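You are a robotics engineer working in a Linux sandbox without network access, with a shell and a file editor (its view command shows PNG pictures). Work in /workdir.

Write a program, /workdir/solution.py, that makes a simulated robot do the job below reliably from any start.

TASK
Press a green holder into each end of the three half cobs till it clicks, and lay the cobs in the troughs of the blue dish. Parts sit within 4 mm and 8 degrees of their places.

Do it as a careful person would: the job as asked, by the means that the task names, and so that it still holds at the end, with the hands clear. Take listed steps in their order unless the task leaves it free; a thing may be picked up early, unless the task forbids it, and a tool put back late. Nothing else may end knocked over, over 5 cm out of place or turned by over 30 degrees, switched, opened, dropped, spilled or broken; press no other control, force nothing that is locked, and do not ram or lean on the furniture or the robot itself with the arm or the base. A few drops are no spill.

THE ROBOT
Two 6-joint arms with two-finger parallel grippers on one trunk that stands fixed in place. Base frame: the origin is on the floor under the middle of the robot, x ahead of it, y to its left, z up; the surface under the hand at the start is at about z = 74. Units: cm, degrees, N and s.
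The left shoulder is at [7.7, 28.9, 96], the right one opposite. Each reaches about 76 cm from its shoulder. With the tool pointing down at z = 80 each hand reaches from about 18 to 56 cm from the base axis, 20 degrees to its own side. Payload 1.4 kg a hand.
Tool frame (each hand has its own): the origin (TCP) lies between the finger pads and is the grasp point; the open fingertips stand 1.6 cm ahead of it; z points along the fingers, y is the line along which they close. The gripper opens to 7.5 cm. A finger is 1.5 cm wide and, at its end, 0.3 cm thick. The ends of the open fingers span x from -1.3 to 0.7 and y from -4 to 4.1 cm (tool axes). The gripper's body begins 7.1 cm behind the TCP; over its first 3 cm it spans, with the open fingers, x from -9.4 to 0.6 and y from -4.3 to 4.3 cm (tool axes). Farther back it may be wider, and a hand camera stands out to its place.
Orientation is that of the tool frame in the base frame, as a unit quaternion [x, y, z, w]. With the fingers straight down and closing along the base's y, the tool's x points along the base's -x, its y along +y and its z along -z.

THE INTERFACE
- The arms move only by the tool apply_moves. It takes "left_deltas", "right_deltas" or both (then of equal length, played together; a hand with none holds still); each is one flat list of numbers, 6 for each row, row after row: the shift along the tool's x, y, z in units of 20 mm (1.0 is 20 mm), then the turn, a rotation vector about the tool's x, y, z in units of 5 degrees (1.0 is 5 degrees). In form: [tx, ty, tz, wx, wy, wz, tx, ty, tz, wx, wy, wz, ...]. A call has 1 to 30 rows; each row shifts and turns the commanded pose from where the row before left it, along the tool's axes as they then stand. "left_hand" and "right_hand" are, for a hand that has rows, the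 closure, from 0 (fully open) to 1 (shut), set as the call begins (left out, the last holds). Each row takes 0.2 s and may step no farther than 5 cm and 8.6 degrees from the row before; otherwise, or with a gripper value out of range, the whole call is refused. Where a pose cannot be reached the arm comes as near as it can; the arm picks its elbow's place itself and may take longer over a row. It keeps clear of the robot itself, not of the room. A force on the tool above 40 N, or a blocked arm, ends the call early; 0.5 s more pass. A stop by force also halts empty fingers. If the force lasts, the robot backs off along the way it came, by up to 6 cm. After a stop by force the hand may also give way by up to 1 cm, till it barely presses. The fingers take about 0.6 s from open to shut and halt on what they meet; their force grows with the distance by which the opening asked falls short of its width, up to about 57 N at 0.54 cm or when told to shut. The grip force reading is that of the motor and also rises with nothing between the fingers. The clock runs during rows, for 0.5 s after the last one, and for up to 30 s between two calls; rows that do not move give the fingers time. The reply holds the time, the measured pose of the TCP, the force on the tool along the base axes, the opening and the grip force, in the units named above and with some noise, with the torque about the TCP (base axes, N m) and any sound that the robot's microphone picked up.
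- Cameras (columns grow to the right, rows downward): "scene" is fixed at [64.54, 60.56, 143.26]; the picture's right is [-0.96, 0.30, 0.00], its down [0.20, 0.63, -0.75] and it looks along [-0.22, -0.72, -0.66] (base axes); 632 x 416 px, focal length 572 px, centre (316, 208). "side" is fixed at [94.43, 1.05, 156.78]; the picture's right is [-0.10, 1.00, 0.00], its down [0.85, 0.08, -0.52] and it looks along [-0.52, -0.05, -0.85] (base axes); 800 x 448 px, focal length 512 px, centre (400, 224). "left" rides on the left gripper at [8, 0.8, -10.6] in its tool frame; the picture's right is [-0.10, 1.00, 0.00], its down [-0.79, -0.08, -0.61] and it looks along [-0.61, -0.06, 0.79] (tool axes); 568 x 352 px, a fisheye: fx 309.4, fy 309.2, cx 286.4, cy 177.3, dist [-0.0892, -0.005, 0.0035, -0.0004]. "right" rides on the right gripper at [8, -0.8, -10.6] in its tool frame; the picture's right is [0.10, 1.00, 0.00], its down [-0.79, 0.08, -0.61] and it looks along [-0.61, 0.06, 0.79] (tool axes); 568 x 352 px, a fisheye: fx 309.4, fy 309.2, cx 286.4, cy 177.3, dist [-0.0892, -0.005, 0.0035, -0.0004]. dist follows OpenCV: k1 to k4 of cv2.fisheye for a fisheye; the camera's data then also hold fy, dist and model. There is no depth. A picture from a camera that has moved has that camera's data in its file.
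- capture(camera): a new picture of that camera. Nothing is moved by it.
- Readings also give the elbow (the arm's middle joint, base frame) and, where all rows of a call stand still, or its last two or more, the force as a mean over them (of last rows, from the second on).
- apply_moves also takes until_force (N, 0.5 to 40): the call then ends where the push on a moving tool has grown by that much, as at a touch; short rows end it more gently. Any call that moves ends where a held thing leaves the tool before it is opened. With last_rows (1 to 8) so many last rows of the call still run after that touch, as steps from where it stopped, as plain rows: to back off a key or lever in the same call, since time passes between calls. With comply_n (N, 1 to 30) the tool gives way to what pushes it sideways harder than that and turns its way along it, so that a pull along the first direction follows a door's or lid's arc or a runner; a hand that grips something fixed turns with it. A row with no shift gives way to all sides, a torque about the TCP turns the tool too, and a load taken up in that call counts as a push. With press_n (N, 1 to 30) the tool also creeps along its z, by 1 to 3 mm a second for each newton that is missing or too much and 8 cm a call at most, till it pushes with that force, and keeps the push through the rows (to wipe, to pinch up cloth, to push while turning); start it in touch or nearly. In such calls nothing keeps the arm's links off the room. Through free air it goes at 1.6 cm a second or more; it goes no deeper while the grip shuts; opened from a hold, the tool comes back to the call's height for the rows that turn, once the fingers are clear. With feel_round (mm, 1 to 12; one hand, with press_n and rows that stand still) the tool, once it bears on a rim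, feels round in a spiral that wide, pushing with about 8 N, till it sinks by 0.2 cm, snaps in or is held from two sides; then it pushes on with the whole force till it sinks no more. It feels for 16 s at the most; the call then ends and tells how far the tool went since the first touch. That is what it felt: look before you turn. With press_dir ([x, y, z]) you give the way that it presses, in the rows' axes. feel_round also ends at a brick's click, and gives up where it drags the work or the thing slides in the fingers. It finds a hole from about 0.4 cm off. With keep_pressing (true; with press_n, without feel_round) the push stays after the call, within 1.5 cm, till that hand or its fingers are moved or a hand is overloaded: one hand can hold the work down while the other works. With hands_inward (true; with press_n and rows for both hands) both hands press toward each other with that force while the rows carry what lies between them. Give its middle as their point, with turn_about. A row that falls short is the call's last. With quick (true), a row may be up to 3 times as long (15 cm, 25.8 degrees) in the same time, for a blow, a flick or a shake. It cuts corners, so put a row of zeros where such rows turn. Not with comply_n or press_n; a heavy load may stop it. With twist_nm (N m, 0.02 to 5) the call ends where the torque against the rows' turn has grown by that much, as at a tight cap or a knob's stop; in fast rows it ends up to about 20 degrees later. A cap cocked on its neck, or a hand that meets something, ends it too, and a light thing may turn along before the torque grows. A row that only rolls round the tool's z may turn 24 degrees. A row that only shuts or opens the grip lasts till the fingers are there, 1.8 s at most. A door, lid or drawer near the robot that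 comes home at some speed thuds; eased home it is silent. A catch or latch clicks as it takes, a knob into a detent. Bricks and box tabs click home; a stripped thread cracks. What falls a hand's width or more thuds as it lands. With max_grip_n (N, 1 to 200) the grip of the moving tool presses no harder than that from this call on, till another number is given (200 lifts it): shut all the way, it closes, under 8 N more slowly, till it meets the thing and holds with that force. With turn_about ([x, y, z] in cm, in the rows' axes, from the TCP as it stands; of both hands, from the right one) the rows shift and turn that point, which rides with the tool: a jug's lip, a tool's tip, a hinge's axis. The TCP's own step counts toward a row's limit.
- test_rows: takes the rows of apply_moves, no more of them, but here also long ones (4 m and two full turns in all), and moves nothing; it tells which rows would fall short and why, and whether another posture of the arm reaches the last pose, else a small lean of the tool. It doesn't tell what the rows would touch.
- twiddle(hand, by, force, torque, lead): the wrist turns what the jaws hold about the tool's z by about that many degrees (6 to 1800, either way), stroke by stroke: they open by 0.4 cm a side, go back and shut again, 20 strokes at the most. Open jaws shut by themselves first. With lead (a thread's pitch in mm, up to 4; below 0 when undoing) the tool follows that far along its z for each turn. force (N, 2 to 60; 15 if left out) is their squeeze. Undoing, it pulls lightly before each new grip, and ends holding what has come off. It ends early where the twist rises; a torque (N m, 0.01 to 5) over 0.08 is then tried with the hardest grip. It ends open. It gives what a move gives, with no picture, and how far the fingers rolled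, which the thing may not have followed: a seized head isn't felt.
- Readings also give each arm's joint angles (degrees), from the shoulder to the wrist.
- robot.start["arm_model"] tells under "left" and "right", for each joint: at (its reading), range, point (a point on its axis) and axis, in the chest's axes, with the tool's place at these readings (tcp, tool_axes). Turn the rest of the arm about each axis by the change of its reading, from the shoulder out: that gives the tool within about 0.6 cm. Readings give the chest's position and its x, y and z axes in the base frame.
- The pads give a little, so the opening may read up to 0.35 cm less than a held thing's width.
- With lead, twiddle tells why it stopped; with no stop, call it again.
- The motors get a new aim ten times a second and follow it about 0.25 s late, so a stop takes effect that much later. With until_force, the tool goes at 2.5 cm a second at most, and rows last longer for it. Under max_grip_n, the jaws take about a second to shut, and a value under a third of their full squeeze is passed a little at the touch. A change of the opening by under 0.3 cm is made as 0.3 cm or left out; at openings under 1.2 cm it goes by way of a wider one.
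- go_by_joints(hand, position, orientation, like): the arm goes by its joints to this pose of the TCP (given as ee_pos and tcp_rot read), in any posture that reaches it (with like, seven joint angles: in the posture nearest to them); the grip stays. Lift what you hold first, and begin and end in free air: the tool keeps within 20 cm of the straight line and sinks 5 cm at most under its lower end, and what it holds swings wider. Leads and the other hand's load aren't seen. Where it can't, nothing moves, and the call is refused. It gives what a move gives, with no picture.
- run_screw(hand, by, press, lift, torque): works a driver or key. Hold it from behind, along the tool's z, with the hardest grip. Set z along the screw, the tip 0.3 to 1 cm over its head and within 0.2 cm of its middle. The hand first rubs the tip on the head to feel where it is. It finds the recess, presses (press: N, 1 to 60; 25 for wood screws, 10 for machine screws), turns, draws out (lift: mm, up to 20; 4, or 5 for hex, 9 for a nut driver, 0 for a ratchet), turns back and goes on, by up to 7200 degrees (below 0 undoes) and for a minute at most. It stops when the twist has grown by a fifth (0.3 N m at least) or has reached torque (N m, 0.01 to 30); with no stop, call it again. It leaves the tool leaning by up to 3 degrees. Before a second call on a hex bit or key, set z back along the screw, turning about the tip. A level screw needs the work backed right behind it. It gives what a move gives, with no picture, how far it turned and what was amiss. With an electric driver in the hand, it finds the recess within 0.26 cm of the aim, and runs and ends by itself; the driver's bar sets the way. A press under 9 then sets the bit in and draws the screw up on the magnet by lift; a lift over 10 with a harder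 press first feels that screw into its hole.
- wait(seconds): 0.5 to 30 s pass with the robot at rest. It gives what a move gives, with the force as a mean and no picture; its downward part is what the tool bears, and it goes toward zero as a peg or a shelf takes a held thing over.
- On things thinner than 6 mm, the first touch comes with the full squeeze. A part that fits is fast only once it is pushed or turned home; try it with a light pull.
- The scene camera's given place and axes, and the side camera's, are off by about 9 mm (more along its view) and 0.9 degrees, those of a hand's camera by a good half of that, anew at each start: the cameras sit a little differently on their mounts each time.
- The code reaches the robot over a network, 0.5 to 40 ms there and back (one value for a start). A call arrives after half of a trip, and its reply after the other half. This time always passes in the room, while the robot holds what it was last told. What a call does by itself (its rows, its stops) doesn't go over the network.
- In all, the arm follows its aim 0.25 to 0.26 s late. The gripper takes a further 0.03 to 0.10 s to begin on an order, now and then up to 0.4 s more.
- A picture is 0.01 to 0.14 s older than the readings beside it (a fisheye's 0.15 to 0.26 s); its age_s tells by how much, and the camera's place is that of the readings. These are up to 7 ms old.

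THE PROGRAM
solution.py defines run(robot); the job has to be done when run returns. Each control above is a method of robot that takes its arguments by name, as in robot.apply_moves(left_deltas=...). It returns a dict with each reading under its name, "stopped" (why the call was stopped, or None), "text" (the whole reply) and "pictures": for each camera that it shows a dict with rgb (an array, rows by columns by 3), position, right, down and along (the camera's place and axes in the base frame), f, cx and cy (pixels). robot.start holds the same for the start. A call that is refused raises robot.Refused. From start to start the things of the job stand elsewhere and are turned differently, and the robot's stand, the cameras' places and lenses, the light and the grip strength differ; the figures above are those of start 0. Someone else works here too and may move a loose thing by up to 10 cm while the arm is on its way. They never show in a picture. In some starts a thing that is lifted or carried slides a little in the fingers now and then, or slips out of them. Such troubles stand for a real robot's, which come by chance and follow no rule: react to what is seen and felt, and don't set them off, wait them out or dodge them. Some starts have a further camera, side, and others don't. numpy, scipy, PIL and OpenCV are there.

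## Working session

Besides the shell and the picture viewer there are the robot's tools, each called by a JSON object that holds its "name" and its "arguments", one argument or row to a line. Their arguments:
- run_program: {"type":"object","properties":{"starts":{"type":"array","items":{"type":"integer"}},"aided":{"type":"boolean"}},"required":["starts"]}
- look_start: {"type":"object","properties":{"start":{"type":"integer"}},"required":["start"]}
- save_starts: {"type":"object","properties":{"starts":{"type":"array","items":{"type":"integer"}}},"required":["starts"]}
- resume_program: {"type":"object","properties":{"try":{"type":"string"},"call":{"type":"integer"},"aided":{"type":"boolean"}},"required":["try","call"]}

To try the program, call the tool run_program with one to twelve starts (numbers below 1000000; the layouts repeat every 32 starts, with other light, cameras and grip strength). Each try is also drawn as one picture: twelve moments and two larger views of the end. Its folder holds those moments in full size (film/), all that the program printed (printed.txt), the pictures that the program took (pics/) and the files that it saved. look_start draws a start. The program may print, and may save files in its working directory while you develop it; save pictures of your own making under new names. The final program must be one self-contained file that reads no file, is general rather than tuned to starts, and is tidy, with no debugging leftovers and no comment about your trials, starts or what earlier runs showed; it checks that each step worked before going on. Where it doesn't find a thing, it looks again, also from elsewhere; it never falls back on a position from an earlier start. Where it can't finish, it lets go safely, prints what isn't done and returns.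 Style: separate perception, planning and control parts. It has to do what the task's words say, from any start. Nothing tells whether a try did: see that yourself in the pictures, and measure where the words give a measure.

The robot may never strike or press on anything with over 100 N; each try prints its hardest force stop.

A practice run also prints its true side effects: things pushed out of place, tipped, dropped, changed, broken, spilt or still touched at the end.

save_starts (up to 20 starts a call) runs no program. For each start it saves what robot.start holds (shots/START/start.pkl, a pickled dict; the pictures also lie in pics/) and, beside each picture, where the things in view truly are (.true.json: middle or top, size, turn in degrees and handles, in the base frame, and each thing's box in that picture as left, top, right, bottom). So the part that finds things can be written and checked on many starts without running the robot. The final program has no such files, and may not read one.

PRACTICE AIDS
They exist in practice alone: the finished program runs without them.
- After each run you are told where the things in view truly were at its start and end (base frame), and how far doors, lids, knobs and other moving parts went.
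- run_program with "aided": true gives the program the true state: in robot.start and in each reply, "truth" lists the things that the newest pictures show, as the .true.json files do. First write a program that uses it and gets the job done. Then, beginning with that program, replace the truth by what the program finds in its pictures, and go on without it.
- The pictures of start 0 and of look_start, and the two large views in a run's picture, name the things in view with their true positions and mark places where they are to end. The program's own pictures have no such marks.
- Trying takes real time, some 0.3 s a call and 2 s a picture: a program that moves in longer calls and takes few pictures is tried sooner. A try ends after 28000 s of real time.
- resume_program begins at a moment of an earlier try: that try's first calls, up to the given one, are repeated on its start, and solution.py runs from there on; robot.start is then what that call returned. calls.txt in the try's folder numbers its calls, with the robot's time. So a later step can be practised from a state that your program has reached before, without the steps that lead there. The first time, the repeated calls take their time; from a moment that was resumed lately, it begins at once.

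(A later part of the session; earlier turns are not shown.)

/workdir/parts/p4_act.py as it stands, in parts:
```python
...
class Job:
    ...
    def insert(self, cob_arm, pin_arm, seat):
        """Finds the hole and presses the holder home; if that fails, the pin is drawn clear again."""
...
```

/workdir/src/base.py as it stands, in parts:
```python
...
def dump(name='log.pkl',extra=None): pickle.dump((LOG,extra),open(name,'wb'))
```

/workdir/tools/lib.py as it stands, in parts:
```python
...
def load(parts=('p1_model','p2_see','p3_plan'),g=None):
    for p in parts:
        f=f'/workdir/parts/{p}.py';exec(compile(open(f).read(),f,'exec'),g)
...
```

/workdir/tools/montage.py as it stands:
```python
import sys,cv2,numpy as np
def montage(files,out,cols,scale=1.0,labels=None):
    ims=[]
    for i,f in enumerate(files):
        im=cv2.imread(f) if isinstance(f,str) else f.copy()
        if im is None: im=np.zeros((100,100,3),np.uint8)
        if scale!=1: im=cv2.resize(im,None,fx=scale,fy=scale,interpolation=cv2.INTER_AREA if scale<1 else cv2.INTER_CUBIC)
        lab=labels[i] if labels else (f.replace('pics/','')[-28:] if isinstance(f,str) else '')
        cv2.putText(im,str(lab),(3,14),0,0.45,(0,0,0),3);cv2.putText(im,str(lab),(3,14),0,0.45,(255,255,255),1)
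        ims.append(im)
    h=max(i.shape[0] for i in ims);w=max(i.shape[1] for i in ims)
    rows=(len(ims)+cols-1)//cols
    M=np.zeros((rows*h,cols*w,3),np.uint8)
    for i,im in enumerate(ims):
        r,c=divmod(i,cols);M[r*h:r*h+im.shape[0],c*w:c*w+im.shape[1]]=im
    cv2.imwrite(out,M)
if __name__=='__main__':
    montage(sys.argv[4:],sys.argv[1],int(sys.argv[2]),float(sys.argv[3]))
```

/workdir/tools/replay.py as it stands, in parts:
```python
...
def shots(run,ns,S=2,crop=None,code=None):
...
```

```bash
cd /workdir && cat parts/p3_plan.py
```

```text
# ======================================================================================
# Planning: grips, places, meetings of the hands and the ways between them
# ======================================================================================

HOVER = 5.0             # height above a grip or a place from which the hand comes straight down
STANDOFF = 6.0          # how far out of its seat a holder starts, and the open hand ends
ROOMY = 1.2             # gap kept on the way,
ARMS_APART = 3.3        # and the wider one from the other arm
JOINT_LEVERS = np.array([45, 45, 35, 22, 18, 12])
PRESS_FORCE = 27.0
SERVO_LAG_LIMIT = .46   # a joint that lags its aim by much more counts as blocked
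VIEW_ABOVE_FINGERS = 12 * DEG
LOOK_FLOOR = TABLE + 9
CROSSED_ROLLS = np.radians([90, -90])   # of the holder against the cob; these keep the two hands best apart
ANY_ROLL = np.radians([45, 90, 135, -45, -90, -135])
RAKE_HOVER = 3.0
RAKE_CONTACTS = np.array([(-.75, .6, -.5), (-.4, .5, .2), (-.1, .4, .85), (.1, .3, 1.4)])     # on a shut finger's back


class Grips:
    """Ways to grip a lying thing: tool poses in its frame, with the opening to come in with.

    A row holds: the side of the tool (along its x) to which the thing's +x points, how far the
    fingers slant toward that +x, where along the axis they grip, how far the hand leans round
    the axis, a half turn of the thing or none, the opening, and a penalty.  The fingers end
    at a depth below the axis, and are told to shut as far as 'shut'.
    """

    def __init__(self, rows, depth, shut=0.0):
        self.rows, self.depth, self.shut = rows, depth, shut
        side, self.slant, self.along, lean, turned, self.opening, penalty = rows.T
        self.penalty = penalty - penalty.min(initial=np.inf)
        slant, lean = self.slant * DEG, lean * DEG
        down_x, down_z = -side * np.sin(slant), np.cos(slant)
        deep = depth - np.abs(np.sin(lean)) * self.opening / 2
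        back = (deep - .485 * np.abs(down_x)) / (.5 * down_x + down_z)
        self.tools = (rot(Z, turned * np.pi) @ shift(self.along) @ rot(X, lean) @ rot(Y, -slant)
                      @ rot(Z, np.pi * (side > 0)) @ rot(Y, np.pi) @ shift(back / 2 - TIP[X], 0, back - TIP[Z]))

    def only(self, mask):
        return Grips(self.rows[mask], self.depth, self.shut)


def grip_rows(side, slants, best, alongs, leans, turns, openings):
    rows = grid([side], slants, alongs, leans, turns, openings)
    penalty = (abs(rows[:, 1] - best) / 25 + abs(rows[:, 2] - alongs[0]) + abs(rows[:, 3]) / 10
               + (openings[0] - rows[:, 5]) / 2)
    return np.c_[rows, penalty]


# For pressing, the pin points away from the hand's camera, which then sees the hole just beyond it.
PRESS_GRIPS = Grips(grip_rows(-1, (13, 20, 27, 34, 40), 23, (-.3,), (0,), (0,), (4, 2.9)), .65)
COB_GRIPS = Grips(grip_rows(-1, (0, 8, 15, 22, 30), 12, (0,), (0,), (0, 1), (6.6, 5.6)), 1.1)
LAYING_GRIPS = Grips(grip_rows(-1, (0, 8, 15, 22, 30, 36, 42), 12, (0, -1.2, -2.4, -3.5), (0, -10, 10), (0, 1),
                               (6.6, 5.6)), 1.1)
LAYING_ROLLS = rot(X, np.radians([0, -6, 6]))
# A holder is carried with a mild squeeze: a hard one could shoot it out of leaning fingers.
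CARRY_GRIPS = {
    HOLDER: Grips(np.concatenate([grip_rows(side, (-42, -35, -25, -12, 0, 12, 25, 35, 42), 0, (0, -.9, .9),
                                            (0, -12, 12, -22, 22), (0,), (3.6, 2.7)) for side in (-1, 1)]), .65, 1.45),
    COB: Grips(grip_rows(-1, (-30, -15, 0, 15, 30, 40), 10, (0, -2, 2), (0, -12, 12), (0, 1), (6.6, 5.6)), 1.7)}


@dataclass
class Grip:
    tool: np.ndarray
    opening: float
    shut: float
    slant: float
    score: float


@dataclass
class Rake:
    """A stroke of the shut fingers, laid over the far edge of a holder."""
    arm: Arm
    tool: np.ndarray
    pull: np.ndarray
    lane: list      # the bodies that hand and holder sweep


@dataclass
class Meeting:
    """Where the cob is held for a press, and the seat of the holder in the cob's frame."""
    cob: np.ndarray
    seat: np.ndarray


class Planner:
    def __init__(self, scene):
        self.scene = scene
        self.random = np.random.default_rng(0)
        self.looks = {arm: [rest(arm)] for arm in scene.arms}
        self.lanes = []     # bodies that things are not to be put into: the lanes kept for raking,
        self.shunned = []   # and places where putting something down has failed

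    # ---- what is free

    def obstacles(self, ignore=()):
        lying = [thing for thing in self.scene.things if thing.arm is None and thing not in ignore]
        return TORSO + self.scene.fixtures + [body for thing in lying for body in thing.bodies()]

    def laid_cobs(self):
        """The bodies that will stand in the dish when the job is done."""
        parts = [(COB, np.eye(4))] + [(HOLDER, mouth(end) @ SEATED) for end in (-1, 1)]
        return [(solid, trough @ local) for trough in self.scene.troughs() for kind, local in parts for solid in kind.solids]

    def reach_of(self, arm, joints=None, opening=None, loaded=True):
        """The bodies of an arm and of what it carries."""
        bodies = arm.bodies(joints, opening)
        if loaded and arm.load:
            bodies += arm.load.bodies(arm.tool(joints) @ arm.load.pose.value)
        return bodies

    def gaps(self, balls, obstacles):
        """Least gap from the obstacles, the table, what may lie beside the parts and the room beyond."""
        height = balls[..., Z] - balls[..., 3] - TABLE
        beside = np.maximum(height - 3, 3.5 - self.scene.outside(balls, self.scene.patch))
        room = -self.scene.outside(balls, self.scene.fence) - balls[..., 3]
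        return np.minimum(np.minimum(np.minimum(height, beside), room).min(-1), clearance(balls, obstacles))

    def rate(self, arm, tools, openings, obstacles, lift=HOVER, leeway=False):
        """Score for coming straight down to each tool pose; -inf where that cannot be done."""
        joints = arm.solve(shift(z=np.array([0, lift / 2, lift]))[:, None] @ tools)
        slack = arm.slack(joints).min(0)
        score = np.full(len(tools), -np.inf)
        able = np.flatnonzero(slack > (0 if leeway else 3 * DEG))
        if able.size:
            gap = self.gaps(balls_of(arm.bodies(joints[:, able], openings[able])), obstacles).min(0) + .1 * leeway
            score[able] = np.where(gap > .08, np.minimum(slack[able] / DEG, 18) / 9 + 4 * np.minimum(gap, .3), -np.inf)
        return score

    # ---- grips and places

    def grips(self, arm, thing, grips, place=None, more_obstacles=()):
        """The grips by which the arm can take a thing, or leave it at a place, best first."""
        place = thing.place() if place is None else place
        tools = upright(place) @ grips.tools
        score = self.rate(arm, tools, grips.opening, [*self.obstacles([thing]), *more_obstacles]) - grips.penalty
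        return [Grip(grips.tools[k], grips.opening[k], grips.shut, grips.slant[k], score[k])
                for k in np.argsort(-score) if np.isfinite(score[k])]

    def laying_grips(self, arm, cob, grips, trough):
        """Those of the cob grips with which the arm can also lay the cob in the trough."""
        tools = (shift(z=.35) @ trough @ LAYING_ROLLS[:, None] @ grips.tools).reshape(-1, 4, 4)
        score = self.rate(arm, tools, np.full(len(tools), release_opening(cob)), self.obstacles([cob]))
        either_way_round = np.isfinite(score).reshape(len(LAYING_ROLLS), -1, 2, 2).any((0, 2))
        return grips.only(either_way_round.repeat(2, 0).ravel())

    def laying_place(self, arm):
        """The pose in a free trough, far ones first, at which the arm can best leave its cob; or None."""
        places = [trough @ roll @ rot(Z, turn) @ arm.load.roll for trough in self.scene.free_troughs(arm.load)
                  for roll in LAYING_ROLLS for turn in (0, np.pi)]
        places = np.reshape(places, (-1, 4, 4))
        return self.best_place(arm, places, np.linalg.norm(places[:, :2, 3], axis=1) / 2 - 8 * abs(places[:, Z, Y]))

    def best_place(self, arm, places, bonus=0):
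        """The place, of several, at which the arm can best leave what it holds."""
        if not len(places):
            return None
        tools = shift(z=.35) @ places @ inverse(arm.load.pose.value)
        score = self.rate(arm, tools, np.full(len(tools), release_opening(arm.load)), self.obstacles()) + bonus
        return places[np.argmax(score)] if np.isfinite(score.max()) else None

    def free_spots(self, thing):
        """Poses on the table among the parts at which a thing would lie free, and their gaps."""
        spots = self.scene.patch_points(2.0)
        turns = np.arange(24) * 15 * DEG
        poses = (shift(*spots.T, TABLE + thing.kind.half_size[Z])[:, None] @ rot(Z, turns)).reshape(-1, 4, 4)
        balls = balls_of(thing.bodies(poses))
        gap = clearance(balls, self.obstacles([thing]) + self.laid_cobs() + self.lanes + self.shunned)
        free = (gap > 1.5) & (self.scene.outside(balls, self.scene.patch).max(-1) < -1)
        return poses[free], gap[free]

    def resting_place(self, arm):
        """A free spot near by at which the arm can leave its load: level if it can, or else on one end; or None."""
        thing = arm.load
        spots, gaps = self.free_spots(thing)
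        spots = spots[np.argsort(np.linalg.norm(spots[:, :3, 3] - thing.place()[:3, 3], axis=1) - 6 * gaps)]
        for pitch, first in itertools.product(np.radians([0, -10, 10, -20, 20]), range(0, min(len(spots), 1800), 600)):
            tilt = shift(z=thing.kind.half_size[X] * abs(np.sin(pitch))) @ rot(Y, pitch)
            place = self.best_place(arm, spots[first:first + 600] @ tilt @ thing.roll)
            if place is not None:
                return place
        return None

    def staging(self, thing, giver, tools, taker, wanted):
        """A free spot to which the giver, by one of its tool poses, can bring a thing for the taker.

        Returns the index of the tool pose and the spot, or None.
        """
        spots, gap = self.free_spots(thing)
        if not len(spots) or not len(tools) or not len(wanted.tools):
            return None
        ease = lambda arm, poses: np.minimum(arm.slack(arm.solve(spots[:, None] @ poses)) / DEG, 20) / 9
        wide = wanted.only(wanted.opening == wanted.opening.max())
        giving = ease(giver, tools) - .15 * np.arange(len(tools))
        distance = np.linalg.norm(spots[:, :2, 3] - thing.place()[:2, 3], axis=1)
        score = (ease(taker, wide.tools) - wide.penalty).max(1) + giving.max(1) + gap / 3 - distance / 40
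        opening = np.array([release_opening(thing)])
        for k in np.argsort(-score)[:240:3]:
            for j in np.argsort(-giving[k])[:3]:
                tool = shift(z=.15) @ spots[k] @ tools[j]
                if np.isfinite(self.rate(giver, tool[None], opening, self.obstacles([thing]))[0]):
                    taken = self.grips(taker, thing, wanted, spots[k])
                    if taken and taken[0].score > 1:
                        return j, spots[k]
        return None

    def relay(self, thing, taker, wanted, givers):
        """(arm, grip, spot): a move of the thing after which the taker can grip it as wanted, or is nearer to that."""
        carry = CARRY_GRIPS[thing.kind]
        options = [(arm, self.grips(arm, thing, carry)) for arm in givers]
        options = sorted([option for option in options if option[1]], key=lambda option: -option[1][0].score)
        for second_hand in (False, True):
            for giver, grips in options:
                grips = list({(grip.slant, grip.tool[0, 0] > 0): grip for grip in grips[::-1]}.values())
                grips.sort(key=lambda grip: -grip.score)
                tools = np.array([grip.tool for grip in grips[:8]])
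                goal = (giver, carry.only(carry.penalty < .5)) if second_hand else (taker, wanted)
                found = None if second_hand and grips[0].score > 2 else self.staging(thing, giver, tools, *goal)
                if found:
                    return giver, grips[found[0]], found[1]
        return None

    def ease_of_grip(self, holder, more_obstacles=()):
        """The score of the best grip by which any arm can pick a holder up."""
        return max((grip.score for arm in self.scene.arms
                    for grip in self.grips(arm, holder, CARRY_GRIPS[HOLDER], None, more_obstacles)), default=-np.inf)

    def beyond_grip(self):
        """The holders that no arm can pick up, at least once the dish is filled; nearest first."""
        far = [holder for holder in self.scene.loose(HOLDER) if np.isinf(self.ease_of_grip(holder, self.laid_cobs()))]
        return sorted(far, key=lambda holder: 10 * holder.failures
                      + min(np.linalg.norm((holder.place() - arm.root.value)[:3, 3]) for arm in self.scene.arms))

    def rake(self, holder, arms, ignore=()):
        """The best stroke that draws a holder nearer; None if there is none."""
        obstacles = self.obstacles([holder, *ignore])
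        place = holder.place()
        best, best_score = None, -np.inf
        for arm, swerve in itertools.product(arms, (0, -15, 15, -30, 30, -45, 45)):
            way = (place - arm.root.value)[:2, 3]
            azimuth = np.arctan2(way[Y], way[X]) + swerve * DEG
            tools, penalty = raking_tools(place, azimuth)
            score = self.rate(arm, tools, np.zeros(len(tools)), obstacles, RAKE_HOVER) - penalty
            lane = []
            for length in np.arange(0, 13, 2):
                pull = shift(*-length * rot(Z, azimuth)[:3, X])
                tools, score, penalty = (values[np.isfinite(score)] for values in (tools, score, penalty))
                balls = balls_of(holder.bodies(pull @ place))
                room = clearance(balls, obstacles)
                if not len(tools) or length and (room < .4 or self.scene.outside(balls, self.scene.patch).max() > 1):
                    break
                hands = balls_of(arm.bodies(arm.solve(pull @ tools), np.zeros(len(tools))))
                gap = clearance(hands, obstacles)
                rating = self.rate(arm, pull @ tools, np.zeros(len(tools)), obstacles, RAKE_HOVER) - penalty
                score = np.where(gap > .6, np.minimum(score, rating + np.minimum(gap, 2) - 2), -np.inf)
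                total = score.max() + min(room, 2.5) + length * np.cos(swerve * DEG) / 2.5 - abs(swerve) / 30
                lane.append(pull)
                if length >= 4 and total > best_score:
                    best, best_score = (arm, tools[np.argmax(score)], list(lane)), total
        if best is None:
            return None
        arm, tool, lane = best
        swept = [body for pull in lane[::-2] for body in holder.bodies(pull @ place) + arm.bodies(arm.solve(pull @ tool), 0)]
        return Rake(arm, tool, lane[-1][:3, 3], swept)

    def blockers(self, holders):
        """Keeps lanes for raking the holders, and returns the things that lie in these."""
        movable = self.scene.loose(HOLDER) + self.scene.loose(COB)
        rakes = [self.rake(holder, self.scene.arms, movable) for holder in holders]
        self.lanes = [body for rake in rakes if rake for body in rake.lane]
        return [thing for thing in movable if thing not in holders and clearance(balls_of(thing.bodies()), self.lanes) < 1]

    # ---- the order of the work

    def ready_holders(self, arm):
        """(holder, grip) pairs that the arm can take for pressing, those most in the way of the dish first."""
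        dish = inverse(self.scene.dish.place())
        pairs = [(holder, self.grips(arm, holder, PRESS_GRIPS)) for holder in self.scene.loose(HOLDER)]
        pairs = [(holder, grips[0]) for holder, grips in pairs if grips]
        return sorted(pairs, key=lambda pair: abs((dish @ pair[0].place())[X, 3]) / 8 - pair[1].score
                      + 2 * pair[0].failures)

    def jobs(self):
        """(arm, cob, grips) for the cobs that are not done, cheapest first.

        The grips suit a free trough where that can be had; if not, the cob is gripped anew once it has its holders.
        """
        scene = self.scene
        cobs = [cob for cob in scene.loose(COB) if not scene.is_done(cob)]
        ready = {scene.other(arm): len(self.ready_holders(arm)) + 2 * bool(arm.load) for arm in scene.arms}
        options = []
        for cob in cobs:
            family = LAYING_GRIPS if len(cob.holders) == 2 else COB_GRIPS
            ways = [(arm, family, 3) for arm in scene.arms if family is COB_GRIPS]
            for trough in scene.free_troughs(cob):
                usable = {arm: self.laying_grips(arm, cob, family, trough) for arm in scene.arms}
                usable = {arm: grips for arm, grips in usable.items() if len(grips.tools)}
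                ways += [(arm, grips, .6 * len(usable) + abs(grips.along).min() / 4) for arm, grips in usable.items()]
            for arm, grips, cost in ways:
                direct = self.grips(arm, cob, grips)
                cost += (max(0, 2 - len(cob.holders) - ready[arm]) - 2 * len(cob.holders)
                         + (-direct[0].score / 10 if direct else 1.5) + cob.failures / 2)
                options.append((cost, arm, cob, grips))
        return [option[1:] for option in sorted(options, key=lambda option: option[0])]

    # ---- where the hands meet

    def meeting(self, cob_arm, pin_arm, ends, rolls=CROSSED_ROLLS):
        """Where the hands can bring holder and cob together and press hardest; (end, Meeting) or None."""
        cob, holder = cob_arm.load, pin_arm.load
        seats = [(end, mouth(end) @ SEATED @ rot(X, roll)) for end in ends for roll in rolls]
        spots = self.scene.patch_points(2.0)
        count = 12000
        obstacles = self.obstacles()
        found = []
        for end, seat in seats:
            places = shift(*spots[self.random.integers(len(spots), size=count)].T,
                           self.random.uniform(TABLE + 6, TABLE + 24, count))
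            places[:, :3, :3] = Rotation.random(count, random_state=self.random).as_matrix()
            for spread in (1, .5, 0):
                score, pairs = self.rate_meetings(cob_arm, pin_arm, places, seat, obstacles)
                order = np.argsort(-score)[:40]
                places, score, pairs = places[order], score[order], pairs[:, order]
                if spread:
                    steps = self.random.normal(size=(40 * 40, 6)) * spread * np.array([2.5] * 3 + [10 * DEG] * 3)
                    moved = shift(*steps[:, :3].T)
                    moved[:, :3, :3] = Rotation.from_rotvec(steps[:, 3:]).as_matrix()
                    places = np.r_[places, np.repeat(places, 40, 0) @ moved]
            found += [(value, end, Meeting(place, seat), pairs[:, k])
                      for k, (value, place) in enumerate(zip(score, places)) if np.isfinite(value)]
        for _, end, meeting, (holding, seated, apart) in sorted(found, key=lambda entry: -entry[0]):
            way = np.linspace(seated, apart, 3)
            hand = balls_of(pin_arm.bodies(way, 3.5))
            if clearance(hand, cob_arm.bodies(holding)).min() > .9:
                return end, meeting
        return None

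    def rate_meetings(self, cob_arm, pin_arm, places, seat, obstacles):
        """Scores of cob poses for a press, and the joints: cob arm, pin arm seated and pin arm apart."""
        in_hand = inverse(pin_arm.load.pose.value)
        seats = places @ seat
        joints = np.array([cob_arm.solve(places @ inverse(cob_arm.load.pose.value)), pin_arm.solve(seats @ in_hand),
                           pin_arm.solve(seats @ shift(-STANDOFF) @ in_hand)])
        arms = (cob_arm, pin_arm, pin_arm)
        slack = np.min([arm.slack(angles) for arm, angles in zip(arms, joints)], 0)
        able = np.flatnonzero((slack > 5 * DEG) & (self.scene.outside(places[:, :3, 3], self.scene.patch) < -2))
        score = np.full(len(places), -np.inf)
        slack, lag, aims = slack[able], np.zeros(len(able)), joints[:2].copy()
        for arm, angles, push in ((cob_arm, aims[0], -PRESS_FORCE), (pin_arm, aims[1], PRESS_FORCE)):
            give = joint_torques(arm.frames(angles[able]), seats[able, :3, 3], push * seats[able, :3, X]) / STIFFNESS
            angles[able] += give * (1 + FLEX_SHARE)
            slack = np.minimum(slack, arm.slack(angles[able]) + 4 * DEG)
            lag = np.maximum(lag, np.abs(give).max(-1))
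        travel = sum(self.distance(joints[k, able], arms[k].joints()) for k in (0, 2))
        score[able] = (np.minimum(slack / DEG, 20) / 8 - 25 * np.maximum(lag - SERVO_LAG_LIMIT, 0) - 2 * lag
                       - travel / 80 - (places[able, Z, 3] - TABLE) / 8)
        score[able[slack < 6 * DEG]] = -np.inf
        keep = np.argsort(-score)[:250]
        keep = keep[np.isfinite(score[keep])]
        balls = [balls_of(self.reach_of(arm, angles[keep])) for arm, angles in zip(arms, joints)]
        gap = np.min([self.gaps(some, obstacles) for some in balls], 0)
        thick = [some[:, :sum(len(solid.balls) for _, solid in cob_arm.links)] for some in balls[:2]]
        between = np.linalg.norm(thick[0][:, :, None, :3] - thick[1][:, None, :, :3], axis=-1)
        between = (between - thick[0][:, :, None, 3] - thick[1][:, None, :, 3]).min((1, 2), initial=FAR)
        aimed = [balls_of(arm.bodies(angles[keep] - arm.zero.value)) for arm, angles in zip(arms, aims)]
        gap = np.min([gap - .5, between, *(clearance(some, TORSO) for some in aimed)], 0)
        result = np.full(len(places), -np.inf)
        result[keep] = score[keep] + np.minimum(gap, 2.5) - 20 * (gap < 1)
        return np.where(result > -15, result, -np.inf), joints

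    # ---- looking

    def view(self, arm, target):
        """A posture from which the arm's camera sees a point, unlike those of its last looks; or None."""
        count = 4000
        azimuth, tilt, roll, distance = self.random.uniform((-np.pi, 5 * DEG, -np.pi, 24), (np.pi, 60 * DEG, np.pi, 58),
                                                            (count, 4)).T
        cameras = (shift(*target) @ rot(Z, azimuth) @ rot(Y, np.pi - tilt) @ rot(Z, roll) @ shift(z=-distance)
                   @ rot(X, -VIEW_ABOVE_FINGERS))
        joints = arm.solve(cameras @ inverse(self.scene.cameras[arm.name].value))
        novelty = np.linalg.norm(joints[:, None, 3:] - np.array(self.looks[arm][-8:])[:, 3:], axis=-1).min(1)
        score = 4 * np.minimum(novelty, .7) - distance / 8 - tilt - self.distance(joints, arm.joints()) / 40
        able = np.flatnonzero((arm.slack(joints) > 8 * DEG) & (abs(joints[:, 5]) < 80 * DEG))
        able = able[np.argsort(-score[able])[:300]]
        other = self.reach_of(self.scene.other(arm))
        balls = balls_of(self.reach_of(arm, joints[able]))
        roomy = ((self.gaps(balls, self.obstacles()) > 2.5) & (clearance(balls, other) > ARMS_APART)
                 & ((balls[..., Z] - balls[..., 3]).min(-1) > LOOK_FLOOR))
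        for k in able[roomy]:
            if not hidden(cameras[k, :3, 3], np.array([target]), other, 2).any():
                self.looks[arm].append(joints[k])
                return joints[k]
        return None

    # ---- ways

    @staticmethod
    def distance(first, second):
        return np.linalg.norm((first - second) * JOINT_LEVERS, axis=-1)

    def route(self, arm, goal):
        """Corners, in joint angles, of a free way to the goal; None if none is found."""
        start = arm.joints()
        obstacles, other = self.obstacles(), self.reach_of(self.scene.other(arm))

        def gaps(joints):
            balls = balls_of(self.reach_of(arm, joints))
            return np.minimum(self.gaps(balls, obstacles), clearance(balls, other) * ROOMY / ARMS_APART)

        ends = np.array([start, goal])
        end_gaps = gaps(ends)
        if end_gaps[1] < 0:
            return None

        def free(joints):
            allowed = (end_gaps - .15 + .08 * self.distance(joints[:, None], ends)).min(1)
            return gaps(joints) > np.minimum(ROOMY, allowed)

        def passable(first, second):
            return free(np.linspace(first, second, int(self.distance(first, second) / 1.2) + 2)).all()

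        if passable(start, goal):
            return ends
        lifted = arm.solve(shift(z=np.array([2, 5, 9]))[:, None] @ arm.tool(ends)).reshape(-1, 6)
        for spread in (8, 16, 30):
            along = np.clip(self.random.uniform(-.2, 1.2, (300, 1)), 0, 1)
            scatter = self.random.normal(size=(300, 6)) * self.random.uniform(.2, 1, (300, 1)) * spread / JOINT_LEVERS
            nodes = np.r_[lifted, start + along * (goal - start) + scatter]
            nodes = np.r_[ends, nodes[(arm.slack(nodes) > 2 * DEG) & free(nodes)][:90]]
            cost = self.distance(nodes[:, None], nodes) ** 1.1
            proven = set()
            for _ in range(250):
                before = dijkstra(cost, indices=1, return_predecessors=True)[1]
                if before[0] < 0:
                    break
                way = [0]
                while way[-1] != 1:
                    way.append(before[way[-1]])
                for a, b in zip(way, way[1:]):
                    if (a, b) not in proven and not passable(nodes[a], nodes[b]):
                        cost[a, b] = cost[b, a] = 0
                        break
                    proven.add((a, b))
                else:
                    return nodes[way]
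        return None

    def waiting_places(self, arm, needed):
        """Postures, nearest first, in which the arm keeps well clear of the bodies that the other arm needs."""
        spots = self.scene.patch_points(6.0)
        way = spots - arm.root.value[:2, 3]
        facing = rot(Z, np.arctan2(way[:, Y], way[:, X])) @ rot(Y, 165 * DEG)
        joints = arm.solve(np.concatenate([shift(*spots.T, TABLE + height) @ facing for height in (10, 17)]))
        joints = joints[arm.slack(joints) > 5 * DEG]
        over_floor = np.r_[np.zeros(len(joints)), np.ones(3)]
        joints = np.r_[joints, [rest(arm, swing) for swing in (0, 25, 50)]]
        balls = balls_of(self.reach_of(arm, joints))
        gap = clearance(balls, needed)
        cost = self.distance(joints, arm.joints()) - 25 * gap + over_floor * (200 if arm.load else -20)
        free = (gap > min(ARMS_APART, gap.max() - .2)) & (self.gaps(balls, self.obstacles()) > ROOMY)
        return [joints[k] for k in np.argsort(cost) if free[k]]


def upright(place):
    """The pose of a lying thing, rolled about its axis till its y is level."""
    axis = place[:3, X]
    return shift(*place[:3, 3]) @ rot(Z, heading(place)) @ rot(Y, -np.arcsin(np.clip(axis[Z], -1, 1)))


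def raking_tools(place, azimuth):
    """Tool poses, pointing along an azimuth, with a finger's back on the far top edge of a holder; and penalties."""
    out = rot(Z, azimuth)[:3, X]
    edge = min(np.array(HOLDER.half_size[:2]) / (abs(out @ upright(place)[:3, :2]) + 1e-6)) - .15
    tilt, roll, contact = grid(np.arange(30, 67, 4), (-105, -90, 90, 105), range(len(RAKE_CONTACTS) + 1)).T
    turns = rot(Z, azimuth) @ rot(Y, np.pi - tilt * DEG) @ rot(Z, roll * DEG)
    points = RAKE_CONTACTS[np.minimum(contact, len(RAKE_CONTACTS) - 1).astype(int)]
    points[:, Y] *= -np.sign(turns[:, Z, Y])
    on_top = contact == len(RAKE_CONTACTS)
    touched = place[:3, 3] + np.where(on_top, .3, edge)[:, None] * out + (HOLDER.half_size[Z] - .1) * UP
    return shift(*touched.T) @ turns @ shift(*-points.T), tilt / 20 + (abs(roll) - 90) / 25 + .2 * contact ** 2 + 3 * on_top


def release_opening(thing):
    return 2 * thing.kind.half_size[Y] + 1.1


def rest(arm, swing=0):
    """A posture drawn in, high up in front of the arm's own shoulder, or swung outward by some degrees."""
    return np.radians([swing * arm.side, -10, 108, 62, 0, 0])
```

```bash
cd /workdir && cat tools/replay.py tools/calstats.py /tmp/v4.py; ls runs | tr '\n' ' '; df -h /workdir | tail -1
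```

```text
"""Replays a recorded try through the code that made it (or other code), up to a call."""
import sys,pickle,runpy,io,contextlib,numpy as np,cv2
sys.path.insert(0,'/workdir/tools')
from montage import montage
np.set_printoptions(precision=2,suppress=True,linewidth=220)
class Stop(BaseException): pass
def decode(d): return dict(d,pictures={c:dict(p,rgb=cv2.imdecode(p['rgb'],1)) for c,p in d['pictures'].items()})
def record(run): return pickle.load(open(f'/workdir/runs/{run}/rec.pkl','rb'))
class Replay:
    class Refused(Exception): pass
    def __init__(s,run,stop): s.log=record(run);s.start=decode(s.log[0][2]);s.n=0;s.stop=stop
    def __getattr__(s,name):
        def f(**k):
            if s.n>=min(s.stop,len(s.log)-1): raise Stop
            s.n+=1;assert s.log[s.n][0]==name,(s.n,name);return decode(s.log[s.n][2])
        return f
def replay(run,stop,code=None,hook=None):
    G={};f=code or f'/workdir/runs/{run}/solution.py';exec(compile(open(f).read(),f,'exec'),G);r=Replay(run,stop);job=G['Job'](r);job.shots={}
    cap=job.driver.capture
    def capture(c):
        p=cap(c);p.n=r.n;p.rgb=decode(r.log[r.n][2])['pictures'][c]['rgb'];p.truth=r.log[r.n][2].get('truth');job.shots[r.n]=p;return p
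    job.driver.capture=capture
    if hook: hook(job,r,G)
    try: job.run()
    except Stop: pass
    return job,r,G
def draw(G,sc,p,S=2,crop=None):
    im=cv2.resize(np.ascontiguousarray((255*(p.rgb[...,::-1]/255.)**.7).astype(np.uint8)),None,fx=S,fy=S,interpolation=cv2.INTER_CUBIC);tf=G['transform']
    _,tools=sc.place_robot(p)
    for thing,kind,place,slopes,screen in sc.marks(p,tools):
        c=p.contour(kind,place)
        if c is None: continue
        local,u,n,_=c;vis=p.within(u)&G['on_outline'](kind,local)&~G['hidden'](p.pose[:3,3],tf(place,local),screen,.12);off,ok=p.edges(kind,u,n,3)
        for a,v,o,k in zip(u,vis,off,ok):
            if v: cv2.circle(im,tuple(((a+.5)*S-.5).round().astype(int)),1,(255,0,255) if k and abs(o)<1.5 else (0,0,255),-1)
        for x in {'holder':[4],'cob':[-5.5,5.5]}.get(kind.name,[]): cv2.drawMarker(im,tuple(((p.pixels(tf(place,np.array([[x,0,0.]])))[0]+.5)*S-.5).clip(-9,9999).round().astype(int)),(255,255,0),0,7)
    return im if crop is None else im[crop[1]*S:crop[3]*S,crop[0]*S:crop[2]*S]
def shots(run,ns,S=2,crop=None,code=None):
    out=[]
    def hook(job,r,G):
        ob=job.scene.observe
        def observe(p):
            ob(p)
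            if p.n in ns and p.n==r.n and p.n not in [o[0] for o in out]: out.append((p.n,draw(G,job.scene,p,S,crop)))
        job.scene.observe=observe
    res=replay(run,max(ns),code,hook);return [o[1] for o in out],res
"""Calibration after the survey, as each recorded try had it."""
import sys,glob,io,contextlib; sys.path.insert(0,'/workdir/tools')
from replay import *
from multiprocessing import Pool
def one(run):
    def hook(job,r,G):
        sv=job.survey
        def f(): sv(); raise Stop
        job.survey=f
    with contextlib.redirect_stdout(io.StringIO()): job,r,G=replay(run,200,hook=hook)
    sc=job.scene;o=[]
    for a in sc.arms:
        m=G['to_step'](G['inverse'](sc.nominal_mounts[a.name])@sc.cameras[a.name].value)*[1,1,1,57,57,57]
        M=[];F=[]
        for p in job.shots.values():
            if p.camera==a.name:
                s=sc.save();tally={};sc.observe(p);list(sc.evidence(p,[],0,tally,set()));sc.restore(s)
                F.append(tally[None][0]/tally[None][1]);v=sum(x for k,x in tally.items() if k);M.append(v[0]/v[1] if np.ndim(v) else np.nan)
        o.append(np.r_[m,np.degrees(a.zero.value),G['to_step'](G['inverse'](a.nominal_root)@a.root.value)*[1,1,1,57,57,57],np.mean(F),np.nanmean(M),np.nanmin(M)])
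    return run,np.array(o)
if __name__=='__main__':
    seen={}
    for f in sorted(glob.glob('/workdir/runs/02[2-9]*/rec.pkl')+glob.glob('/workdir/runs/019*/rec.pkl')+glob.glob('/workdir/runs/020*/rec.pkl')): seen[f.split('/')[-2][4:]]=f.split('/')[-2]
    with Pool(2) as P: R=P.map(one,list(seen.values()))
    import pickle;pickle.dump(R,open('/tmp/cal.pkl','wb'))
    A=np.concatenate([o for _,o in R]);print('mean',A.mean(0),'\nstd ',A.std(0),'\nmax ',abs(A).max(0))
    for run,o in R:
        for k in(0,1):
            if o[k,-3]<.7 or o[k,-2]<.88 or o[k,-1]<.7 or abs(o[k,2])>1.1: print(run,'LR'[k],o[k,:12],o[k,-3:])
import sys; sys.path.insert(0,'/workdir/tools')
from replay import *
run=sys.argv[1]
class Done(BaseException): pass
box={}
def hook(job,r,G):
    sv=job.survey
    def f():
        sv(); box.update(job=job,r=r,G=G); raise Stop
    job.survey=f
job,r,G=replay(run,200,code=sys.argv[2] if len(sys.argv)>2 else None,hook=hook)
sc=job.scene
for a in sc.arms: print(a.name,'root',G['to_step'](G['inverse'](a.nominal_root)@a.root.value)*[1,1,1,57,57,57],'zero',np.degrees(a.zero.value))
for c,u in sc.cameras.items():
    n=sc.nominal_mounts.get(c); n=G['camera_pose'](r.start['pictures'][c]) if n is None else n
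    print(c,G['to_step'](G['inverse'](n)@u.value)*[1,1,1,57,57,57])
ims=[]
for n,p in job.shots.items():
    s=sc.save(); sc.observe(p); print(n,p.camera[:2],' '.join('%s%.1f'%(t.kind.name[0],t.match) for t in sc.things if t.match==t.match),'light %d'%np.median(p.light))
    ims.append(draw(G,sc,p,1)); sc.restore(s)
import pickle;pickle.dump(ims,open('/tmp/ims.pkl','wb'))
003_start3 004_start7 005_start7 006_start7 007_start7 008_start7 009_start7 010_start14 010_start21 010_start7 011_start14 011_start21 011_start7 012_start7 013_start13 013_start7 014_start13 014_start7 015_start13 015_start7 016_start7 017_start15 017_start19 017_start20 017_start26 017_start28 017_start4 018_start1 018_start15 018_start19 018_start20 018_start26 018_start28 019_start1 019_start15 019_start19 019_start20 019_start26 019_start28 020_start0 020_start14 020_start18 020_start2 020_start3 020_start31 020_start47 020_start5 020_start8 021_start0 022_start10 022_start11 022_start14 022_start2 022_start31 022_start5 022_start6 022_start9 023_start12 023_start16 023_start17 023_start22 023_start23 023_start24 023_start25 023_start5 024_start27 024_start29 024_start30 024_start36 024_start39 024_start45 024_start53 024_start79 025_start111 025_start36 025_start55 025_start79 /dev/vda        252G  5.9G   76G   8% /
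```

```bash
cd /workdir && cat > tools/survey_extract.py <<'E'
"""Cuts the recorded surveys out of the tries into small files."""
import sys,glob,pickle,os,re
os.makedirs('/workdir/surveys',exist_ok=True)
for f in sorted(glob.glob('/workdir/runs/0[12]*/rec.pkl')):
    run=f.split('/')[-2]
    if int(run[:3])<19 or os.path.exists(f'/workdir/surveys/{run}.pkl'): continue
    log=pickle.load(open(f,'rb'))
    pickle.dump(log[:70],open(f'/workdir/surveys/{run}.pkl','wb'))
E
timeout 500 python3 tools/survey_extract.py; ls surveys | wc -l; du -sh surveys; sed -n 1,60p runs/025_start111/log.txt | cut -c1-220
```

```text
43
384M	surveys
1 t0 survey
   things d10[60. -5.] c11[50.  9.] c12[ 34. -11.] c13[61. 20.] h14[44. -8.]v2.8 h15[ 45. -18.]v1.0 h16[68. 10.]v2.4 h17[73. -0.]v0.8 h18[ 55. -21.]v0.6 h19[74. 12.]v2.0 missing []
35 t57 take L h16[68. 10.] slant-42/open3.6/sc-2.0
   lying 36 holder m0.95 v2.53  true-est [-0.58 -0.74  0.01] 
   attach [0.04 2.18] t-43.0 w1.70 lean22 tip0.68
45 t81 carry L
   lying 52 holder m0.97 v2.75  true-est [-0.99 -0.5  -0.  ] 
53 t94 rake h17[73. -0.]
   lying 55 holder m1.00 v0.93  true-est [-0.87 -0.86  0.  ] 
   lying 65 holder m1.00 v1.01  true-est [-0.88 -0.9  -0.  ] 
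66 t126 rake h17[70. -0.]
   lying 69 holder m0.97 v1.11  true-est [-0.41 -1.02 -0.  ] 
   lying 79 holder m0.96 v1.24  true-est [-0.77 -0.89 -0.  ] 
80 t163 rake h17[66.  4.]
   lying 82 holder m0.97 v1.23  true-est [-0.48 -1.02 -0.  ] 
   lying 91 holder m0.95 v1.21  true-est [-0.99 -0.79 -0.  ] 
92 t194 rake h19[74. 12.]
   lying 94 holder m0.97 v2.38  true-est [-0.4 -0.8  0. ] 
   lying 103 holder m1.00 v2.50  true-est [-0.49 -0.51 -0.  ] 
104 t220 rake h19[70. 12.]
   lying 106 holder m1.00 v2.74  true-est [-0.35 -0.69 -0.  ] 
   lying 115 holder m1.00 v2.93  true-est [-0.75 -0.71 -0.  ] 
116 t241 take R h17[59.  8.] slant42/open3.6/sc1.1
   lying 118 holder m0.64 v0.02  true-est [-2.21 -2.15 -0.  ] 
Trouble: a holder is not where it was
119 t249 recover
127 t257 hunt
   things c11[50.  9.] c12[ 34. -11.] c13[61. 20.] h14[44. -8.]v3.8 h15[ 45. -18.]v1.4 h16[41. -1.]v3.1 h18[ 55. -21.]v0.6 h19[67. 13.]v4.1 h17[59.  8.]v1.2 d10[60. -5.] missing []
131 t257 take R h17[59.  8.] slant42/open3.6/sc1.2
   lying 132 holder m0.56 v0.02  true-est [-2.22 -2.34 -0.  ] 
Trouble: a holder is not where it was
133 t262 recover
139 t266 hunt
   things c11[50.  9.] c12[ 34. -11.] c13[61. 20.] h14[44. -8.]v4.0 h15[ 45. -18.]v1.4 h16[41. -1.]v3.5 h18[ 55. -21.]v0.6 h19[67. 13.]v5.1 d10[60. -5.] h17[59.  8.]v0.7 missing []
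143 t266 take R h17[59.  8.] slant42/open3.6/sc1.2
   lying 144 holder m0.63 v0.01  true-est [-2.23 -2.41 -0.  ] 
Trouble: a holder is not where it was
145 t270 recover
151 t274 hunt
   things c11[50.  9.] c12[ 34. -11.] c13[61. 20.] h14[44. -8.]v4.0 h15[ 45. -18.]v1.5 h16[41. -1.]v3.8 h18[ 55. -21.]v0.5 h19[67. 13.]v6.5 d10[60. -5.] h17[59.  8.]v0.7 missing []
155 t274 take R h17[59.  8.] slant42/open3.6/sc1.1
   lying 157 holder m0.57 v0.01  true-est [-2.23 -2.31 -0.  ] 
Trouble: a holder is not where it was
158 t283 recover
172 t299 rake h19[67. 13.]
   lying 175 holder m0.97 v7.30  true-est [-0.72 -0.49  0.01] 
   lying 185 holder m1.00 v7.45  true-est [-0.9  -0.83  0.  ] 
186 t335 take R h14[44. -8.] slant0/open3.6/sc3.0
   lying 187 holder m1.00 v5.04  true-est [-1.17 -0.66 -0.  ] 
   attach [-0.28  0.6 ] t-0.0 w1.73 lean0 tip-0.06
195 t349 carry R
   lying 204 holder m0.95 v5.07  true-est [-1.36 -0.6  -0.  ] 
205 t366 take R c11[50. 10.] slant30/open6.6/sc3.2
   lying 207 cob m0.93   true-est [-1.03 -0.84 -0.04] 
   attach [-0.13  0.7 ] t30.4 w4.45 lean-0 tip1.18
   held 214 cob m0.62 w4.45 [-0.27  0.9 ] t31.0  true-est [-1.3  -0.88 -0.  ] hole [1.4 3.5]
215 t384 take L h14[45. -9.] slant27/open4.0/sc3.2
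   lying 217 holder m1.00 v5.07  true-est [-1.39 -0.57 -0.  ] 
   attach [-0.33  1.07] t27.3 w1.72 lean-0 tip0.09
   held 224 holder m1.00 w1.72 [-0.33  1.07] t27.3  true-est [-1.47 -0.62 -0.05] hole other mnan
```

```bash
cd /workdir && sed -n 60,400p runs/025_start111/log.txt | cut -c1-170 | grep -v "^   held\|^   push\|^   tip" | head -190
```

```text
225 t404 press R L
   ! 246 heard: snap
251 t444 hunt
   things c11[ 46. -16.] c12[ 34. -11.] c13[61. 20.] h15[ 45. -18.]v2.7 h16[41. -1.]v5.0 h18[ 55. -21.]v0.7 h19[63. 15.]v7.8 d10[60. -5.] h17[59.  8.]v0.6 missing []
255 t444 take L h16[41. -1.] slant13/open4.0/sc2.7
   lying 256 holder m1.00 v5.02  true-est [-1.44 -0.63 -0.01] 
   attach [-0.46  0.94] t12.7 w1.72 lean-0 tip0.10
266 t462 press R L
   ! 289 heard: snap
294 t510 lay R
   lying 298 dish m0.93   true-est [-1.17 -0.84 -0.04] 
   lying 306 cob m1.00   true-est [-1.15 -0.87 -0.04] misfit 0.14 1.3
307 t526 take L h19[63. 15.] slant-12/open3.6/sc-0.7
   lying 308 holder m1.00 v7.97  true-est [-0.72 -0.66 -0.01] 
   attach [0.18 1.46] t-11.9 w1.73 lean23 tip0.48
319 t544 carry L
   lying 328 holder m1.00 v8.03  true-est [-1.03 -0.71 -0.  ] 
329 t557 take R h15[ 45. -18.] slant0/open3.6/sc3.0
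   lying 330 holder m0.95 v2.89  true-est [-1.4  -0.69 -0.  ] 
   attach [-0.16  0.58] t-0.2 w1.73 lean0 tip-0.07
337 t569 carry R
   lying 346 holder m0.98 v3.08  true-est [-1.33 -0.56 -0.  ] 
347 t587 take R c12[ 34. -11.] slant30/open6.6/sc3.2
   lying 348 cob m0.96   true-est [-1.37 -0.52  0.06] 
   attach [-0.24  0.81] t29.9 w4.45 lean0 tip1.22
355 t601 take L h19[47.  7.] slant20/open4.0/sc3.2
   lying 357 holder m1.00 v7.84  true-est [-1.03 -0.66 -0.01] 
   attach [-0.54  1.1 ] t20.2 w1.70 lean-0 tip0.13
364 t616 press R L
   ! 386 heard: snap
391 t659 take L h15[41. -3.] slant20/open4.0/sc3.2
   lying 393 holder m1.00 v3.35  true-est [-1.36 -0.51 -0.01] 
   attach [-0.25  0.99] t20.5 w1.70 lean-0 tip0.11
401 t675 press R L
   ! 424 heard: snap
429 t718 lay R
   lying 433 dish m0.82   true-est [-1.14 -0.81 -0.03] 
   lying 444 cob m1.00   true-est [-0.99 -0.57 -0.11] misfit 0.52 1.0
445 t737 take R c12[55. -1.] slant30/open6.6/sc3.1
   lying 446 cob m0.98   true-est [-1.06 -0.64 -0.11] misfit 0.41 1.3
   attach [-0.09  0.77] t30.3 w4.44 lean0 tip2.13
455 t749 lay R
   lying 459 dish m0.88   true-est [-1.12 -0.82 -0.05] 
   lying 470 cob m1.00   true-est [-1.02 -0.85 -0.09] misfit 0.12 1.8
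471 t766 take R h18[ 55. -21.] slant-12/open3.6/sc2.6
   lying 472 holder m0.98 v0.95  true-est [-1.33 -0.77 -0.  ] 
   attach [-0.09  0.77] t-12.2 w1.73 lean-0 tip0.02
482 t782 carry R
   lying 490 holder m1.00 v1.17  true-est [-1.33 -0.75 -0.  ] 
491 t797 take L c13[61. 20.] slant30/open6.6/sc1.1
   lying 492 cob m0.47   true-est [-0.75 -1.22 -0.04] 
Trouble: a cob is not where it was
493 t803 recover
497 t803 hunt
   things c11[60. -5.] c12[65. -9.] h18[ 53. -21.]v2.5 d10[60. -5.] h17[59.  8.]v2.3 c13[61. 20.] missing []
501 t803 take R c12[65. -9.] slant42/open6.6/sc2.1
   lying 502 cob m0.97   true-est [-1.15 -1.03  0.02] misfit 0.43 0.2
   settle 507 6 [0.11 0.09 0.19] [ 0.1  0.6  0.7  0.1  0.6 -0.2]
   attach [-0.03  0.89] t42.3 w4.45 lean-0 tip2.12
516 t827 lay R
   lying 520 dish m0.73   true-est [-0.96 -0.58 -0.04] 
   lying 530 cob m1.00   true-est [-1.07 -0.82 -0.01] misfit 0.31 0.9
531 t841 take L c13[61. 20.] slant30/open5.6/sc0.6
   lying 532 cob m0.97   true-est [-0.76 -0.84 -0.06] 
   attach [-0.22  0.71] t30.1 w4.45 lean0 tip1.16
542 t854 take R h18[ 53. -21.] slant13/open4.0/sc2.8
   lying 543 holder m1.00 v2.54  true-est [-1.26 -0.73  0.01] 
   attach [-0.57  0.92] t13.0 w1.72 lean-0 tip0.04
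551 t868 press L R
   ! 572 heard: snap
577 t907 take R h17[59.  8.] slant40/open4.0/sc2.1
   lying 579 holder m0.60 v0.01  true-est [-2.29 -2.29 -0.  ] 
Trouble: a holder is not where it was
580 t915 recover
592 t925 take R h17[59.  8.] slant40/open4.0/sc2.0
   lying 593 holder m0.57 v0.00  true-est [-2.1  -2.23 -0.  ] 
Trouble: a holder is not where it was
594 t928 recover
606 t937 take R h17[60.  9.] slant40/open4.0/sc1.5
   lying 607 holder m0.59 v0.02  true-est [-2.12 -2.21 -0.  ] 
Trouble: a holder is not where it was
608 t940 recover
620 t952 take R h17[60.  9.] slant40/open4.0/sc1.3
   lying 621 holder m0.63 v0.00  true-est [-0.55 -0.4  -0.  ] 
Trouble: the holder lies the other way round
622 t954 recover
634 t968 take R h17[60.  9.] slant40/open4.0/sc1.6
   lying 635 holder m0.66 v0.00  true-est [-2.15 -2.14 -0.  ] 
Trouble: a holder is not where it was
636 t971 recover
648 t982 take R h17[59.  8.] slant40/open4.0/sc2.0
   lying 649 holder m0.60 v0.02  true-est [-2.27 -2.39 -0.  ] 
Trouble: a holder is not where it was
650 t985 recover
662 t998 take R h17[60.  9.] slant40/open4.0/sc1.2
   lying 663 holder m0.67 v0.01  true-est [-2.07 -2.03 -0.  ] 
   attach [-0.29  1.02] t40.5 w1.70 lean-0 tip-0.04
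672 t1012 press L R
   ! 720 stopped in row 4 (left hand): the arm was blocked; the commanded pose is now the measured one
Trouble: stopped in row 4 (left hand): the arm was blocked; the commanded pose is now the measured one
Trouble: the holder did not click in
726 t1093 recover
730 t1093 set_aside R
730 t1093 carry R
   lying 740 holder m1.00 v0.01  true-est [-1.22 -0.69 -0.  ] 
747 t1121 take R h17[ 43. -10.] slant20/open4.0/sc3.2
   lying 749 holder m1.00 v0.54  true-est [-1.33 -0.73 -0.01] 
   attach [-0.48  0.94] t20.0 w1.72 lean-1 tip-0.01
762 t1145 press L R
   ! 785 heard: snap
790 t1196 lay L
790 t1196 set_aside L
790 t1196 carry L
   settle 793 8 [-0.42  0.45  1.54] [0. 0. 0. 0. 0. 0.]
Trouble: something is in the way of the left hand
801 t1212 recover
805 t1212 lay L
805 t1212 set_aside L
805 t1212 carry L
   settle 808 8 [ 0.43 -0.14  1.41] [0. 0. 0. 0. 0. 0.]
Trouble: something is in the way of the left hand
816 t1231 set_aside L
816 t1231 carry L
Trouble: the left arm did not get to where it was sent
817 t1236 recover
821 t1236 set_aside L
821 t1236 carry L
Trouble: the left arm did not get to where it was sent
822 t1240 recover
826 t1240 set_aside L
826 t1240 carry L
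Trouble: the left arm did not get to where it was sent
827 t1244 recover
831 t1244 set_aside L
831 t1244 carry L
Trouble: the left arm did not get to where it was sent
832 t1248 recover
836 t1248 set_aside L
836 t1248 carry L
Trouble: the left arm did not get to where it was sent
Not done: a cob has 2 of its 2 holders and lies 16.2 cm off a trough
```

```bash
cd /workdir && cat > /tmp/a1.py <<'E'
import sys; sys.path.insert(0,'/workdir/tools')
from replay import *
ims,(job,r,G)=shots('025_start111',[117,132],S=2)
cv2.imwrite('/tmp/a.png',ims[0])
print([n for n in job.shots if n>100])
E
OMP_NUM_THREADS=1 OPENBLAS_NUM_THREADS=1 timeout 400 python3 /tmp/a1.py
```

```text
Trouble: a holder is not where it was
Trouble: a holder is not where it was
[103, 106, 115, 118, 119, 120, 121, 122, 124, 126, 127, 128, 129, 130, 132]
```

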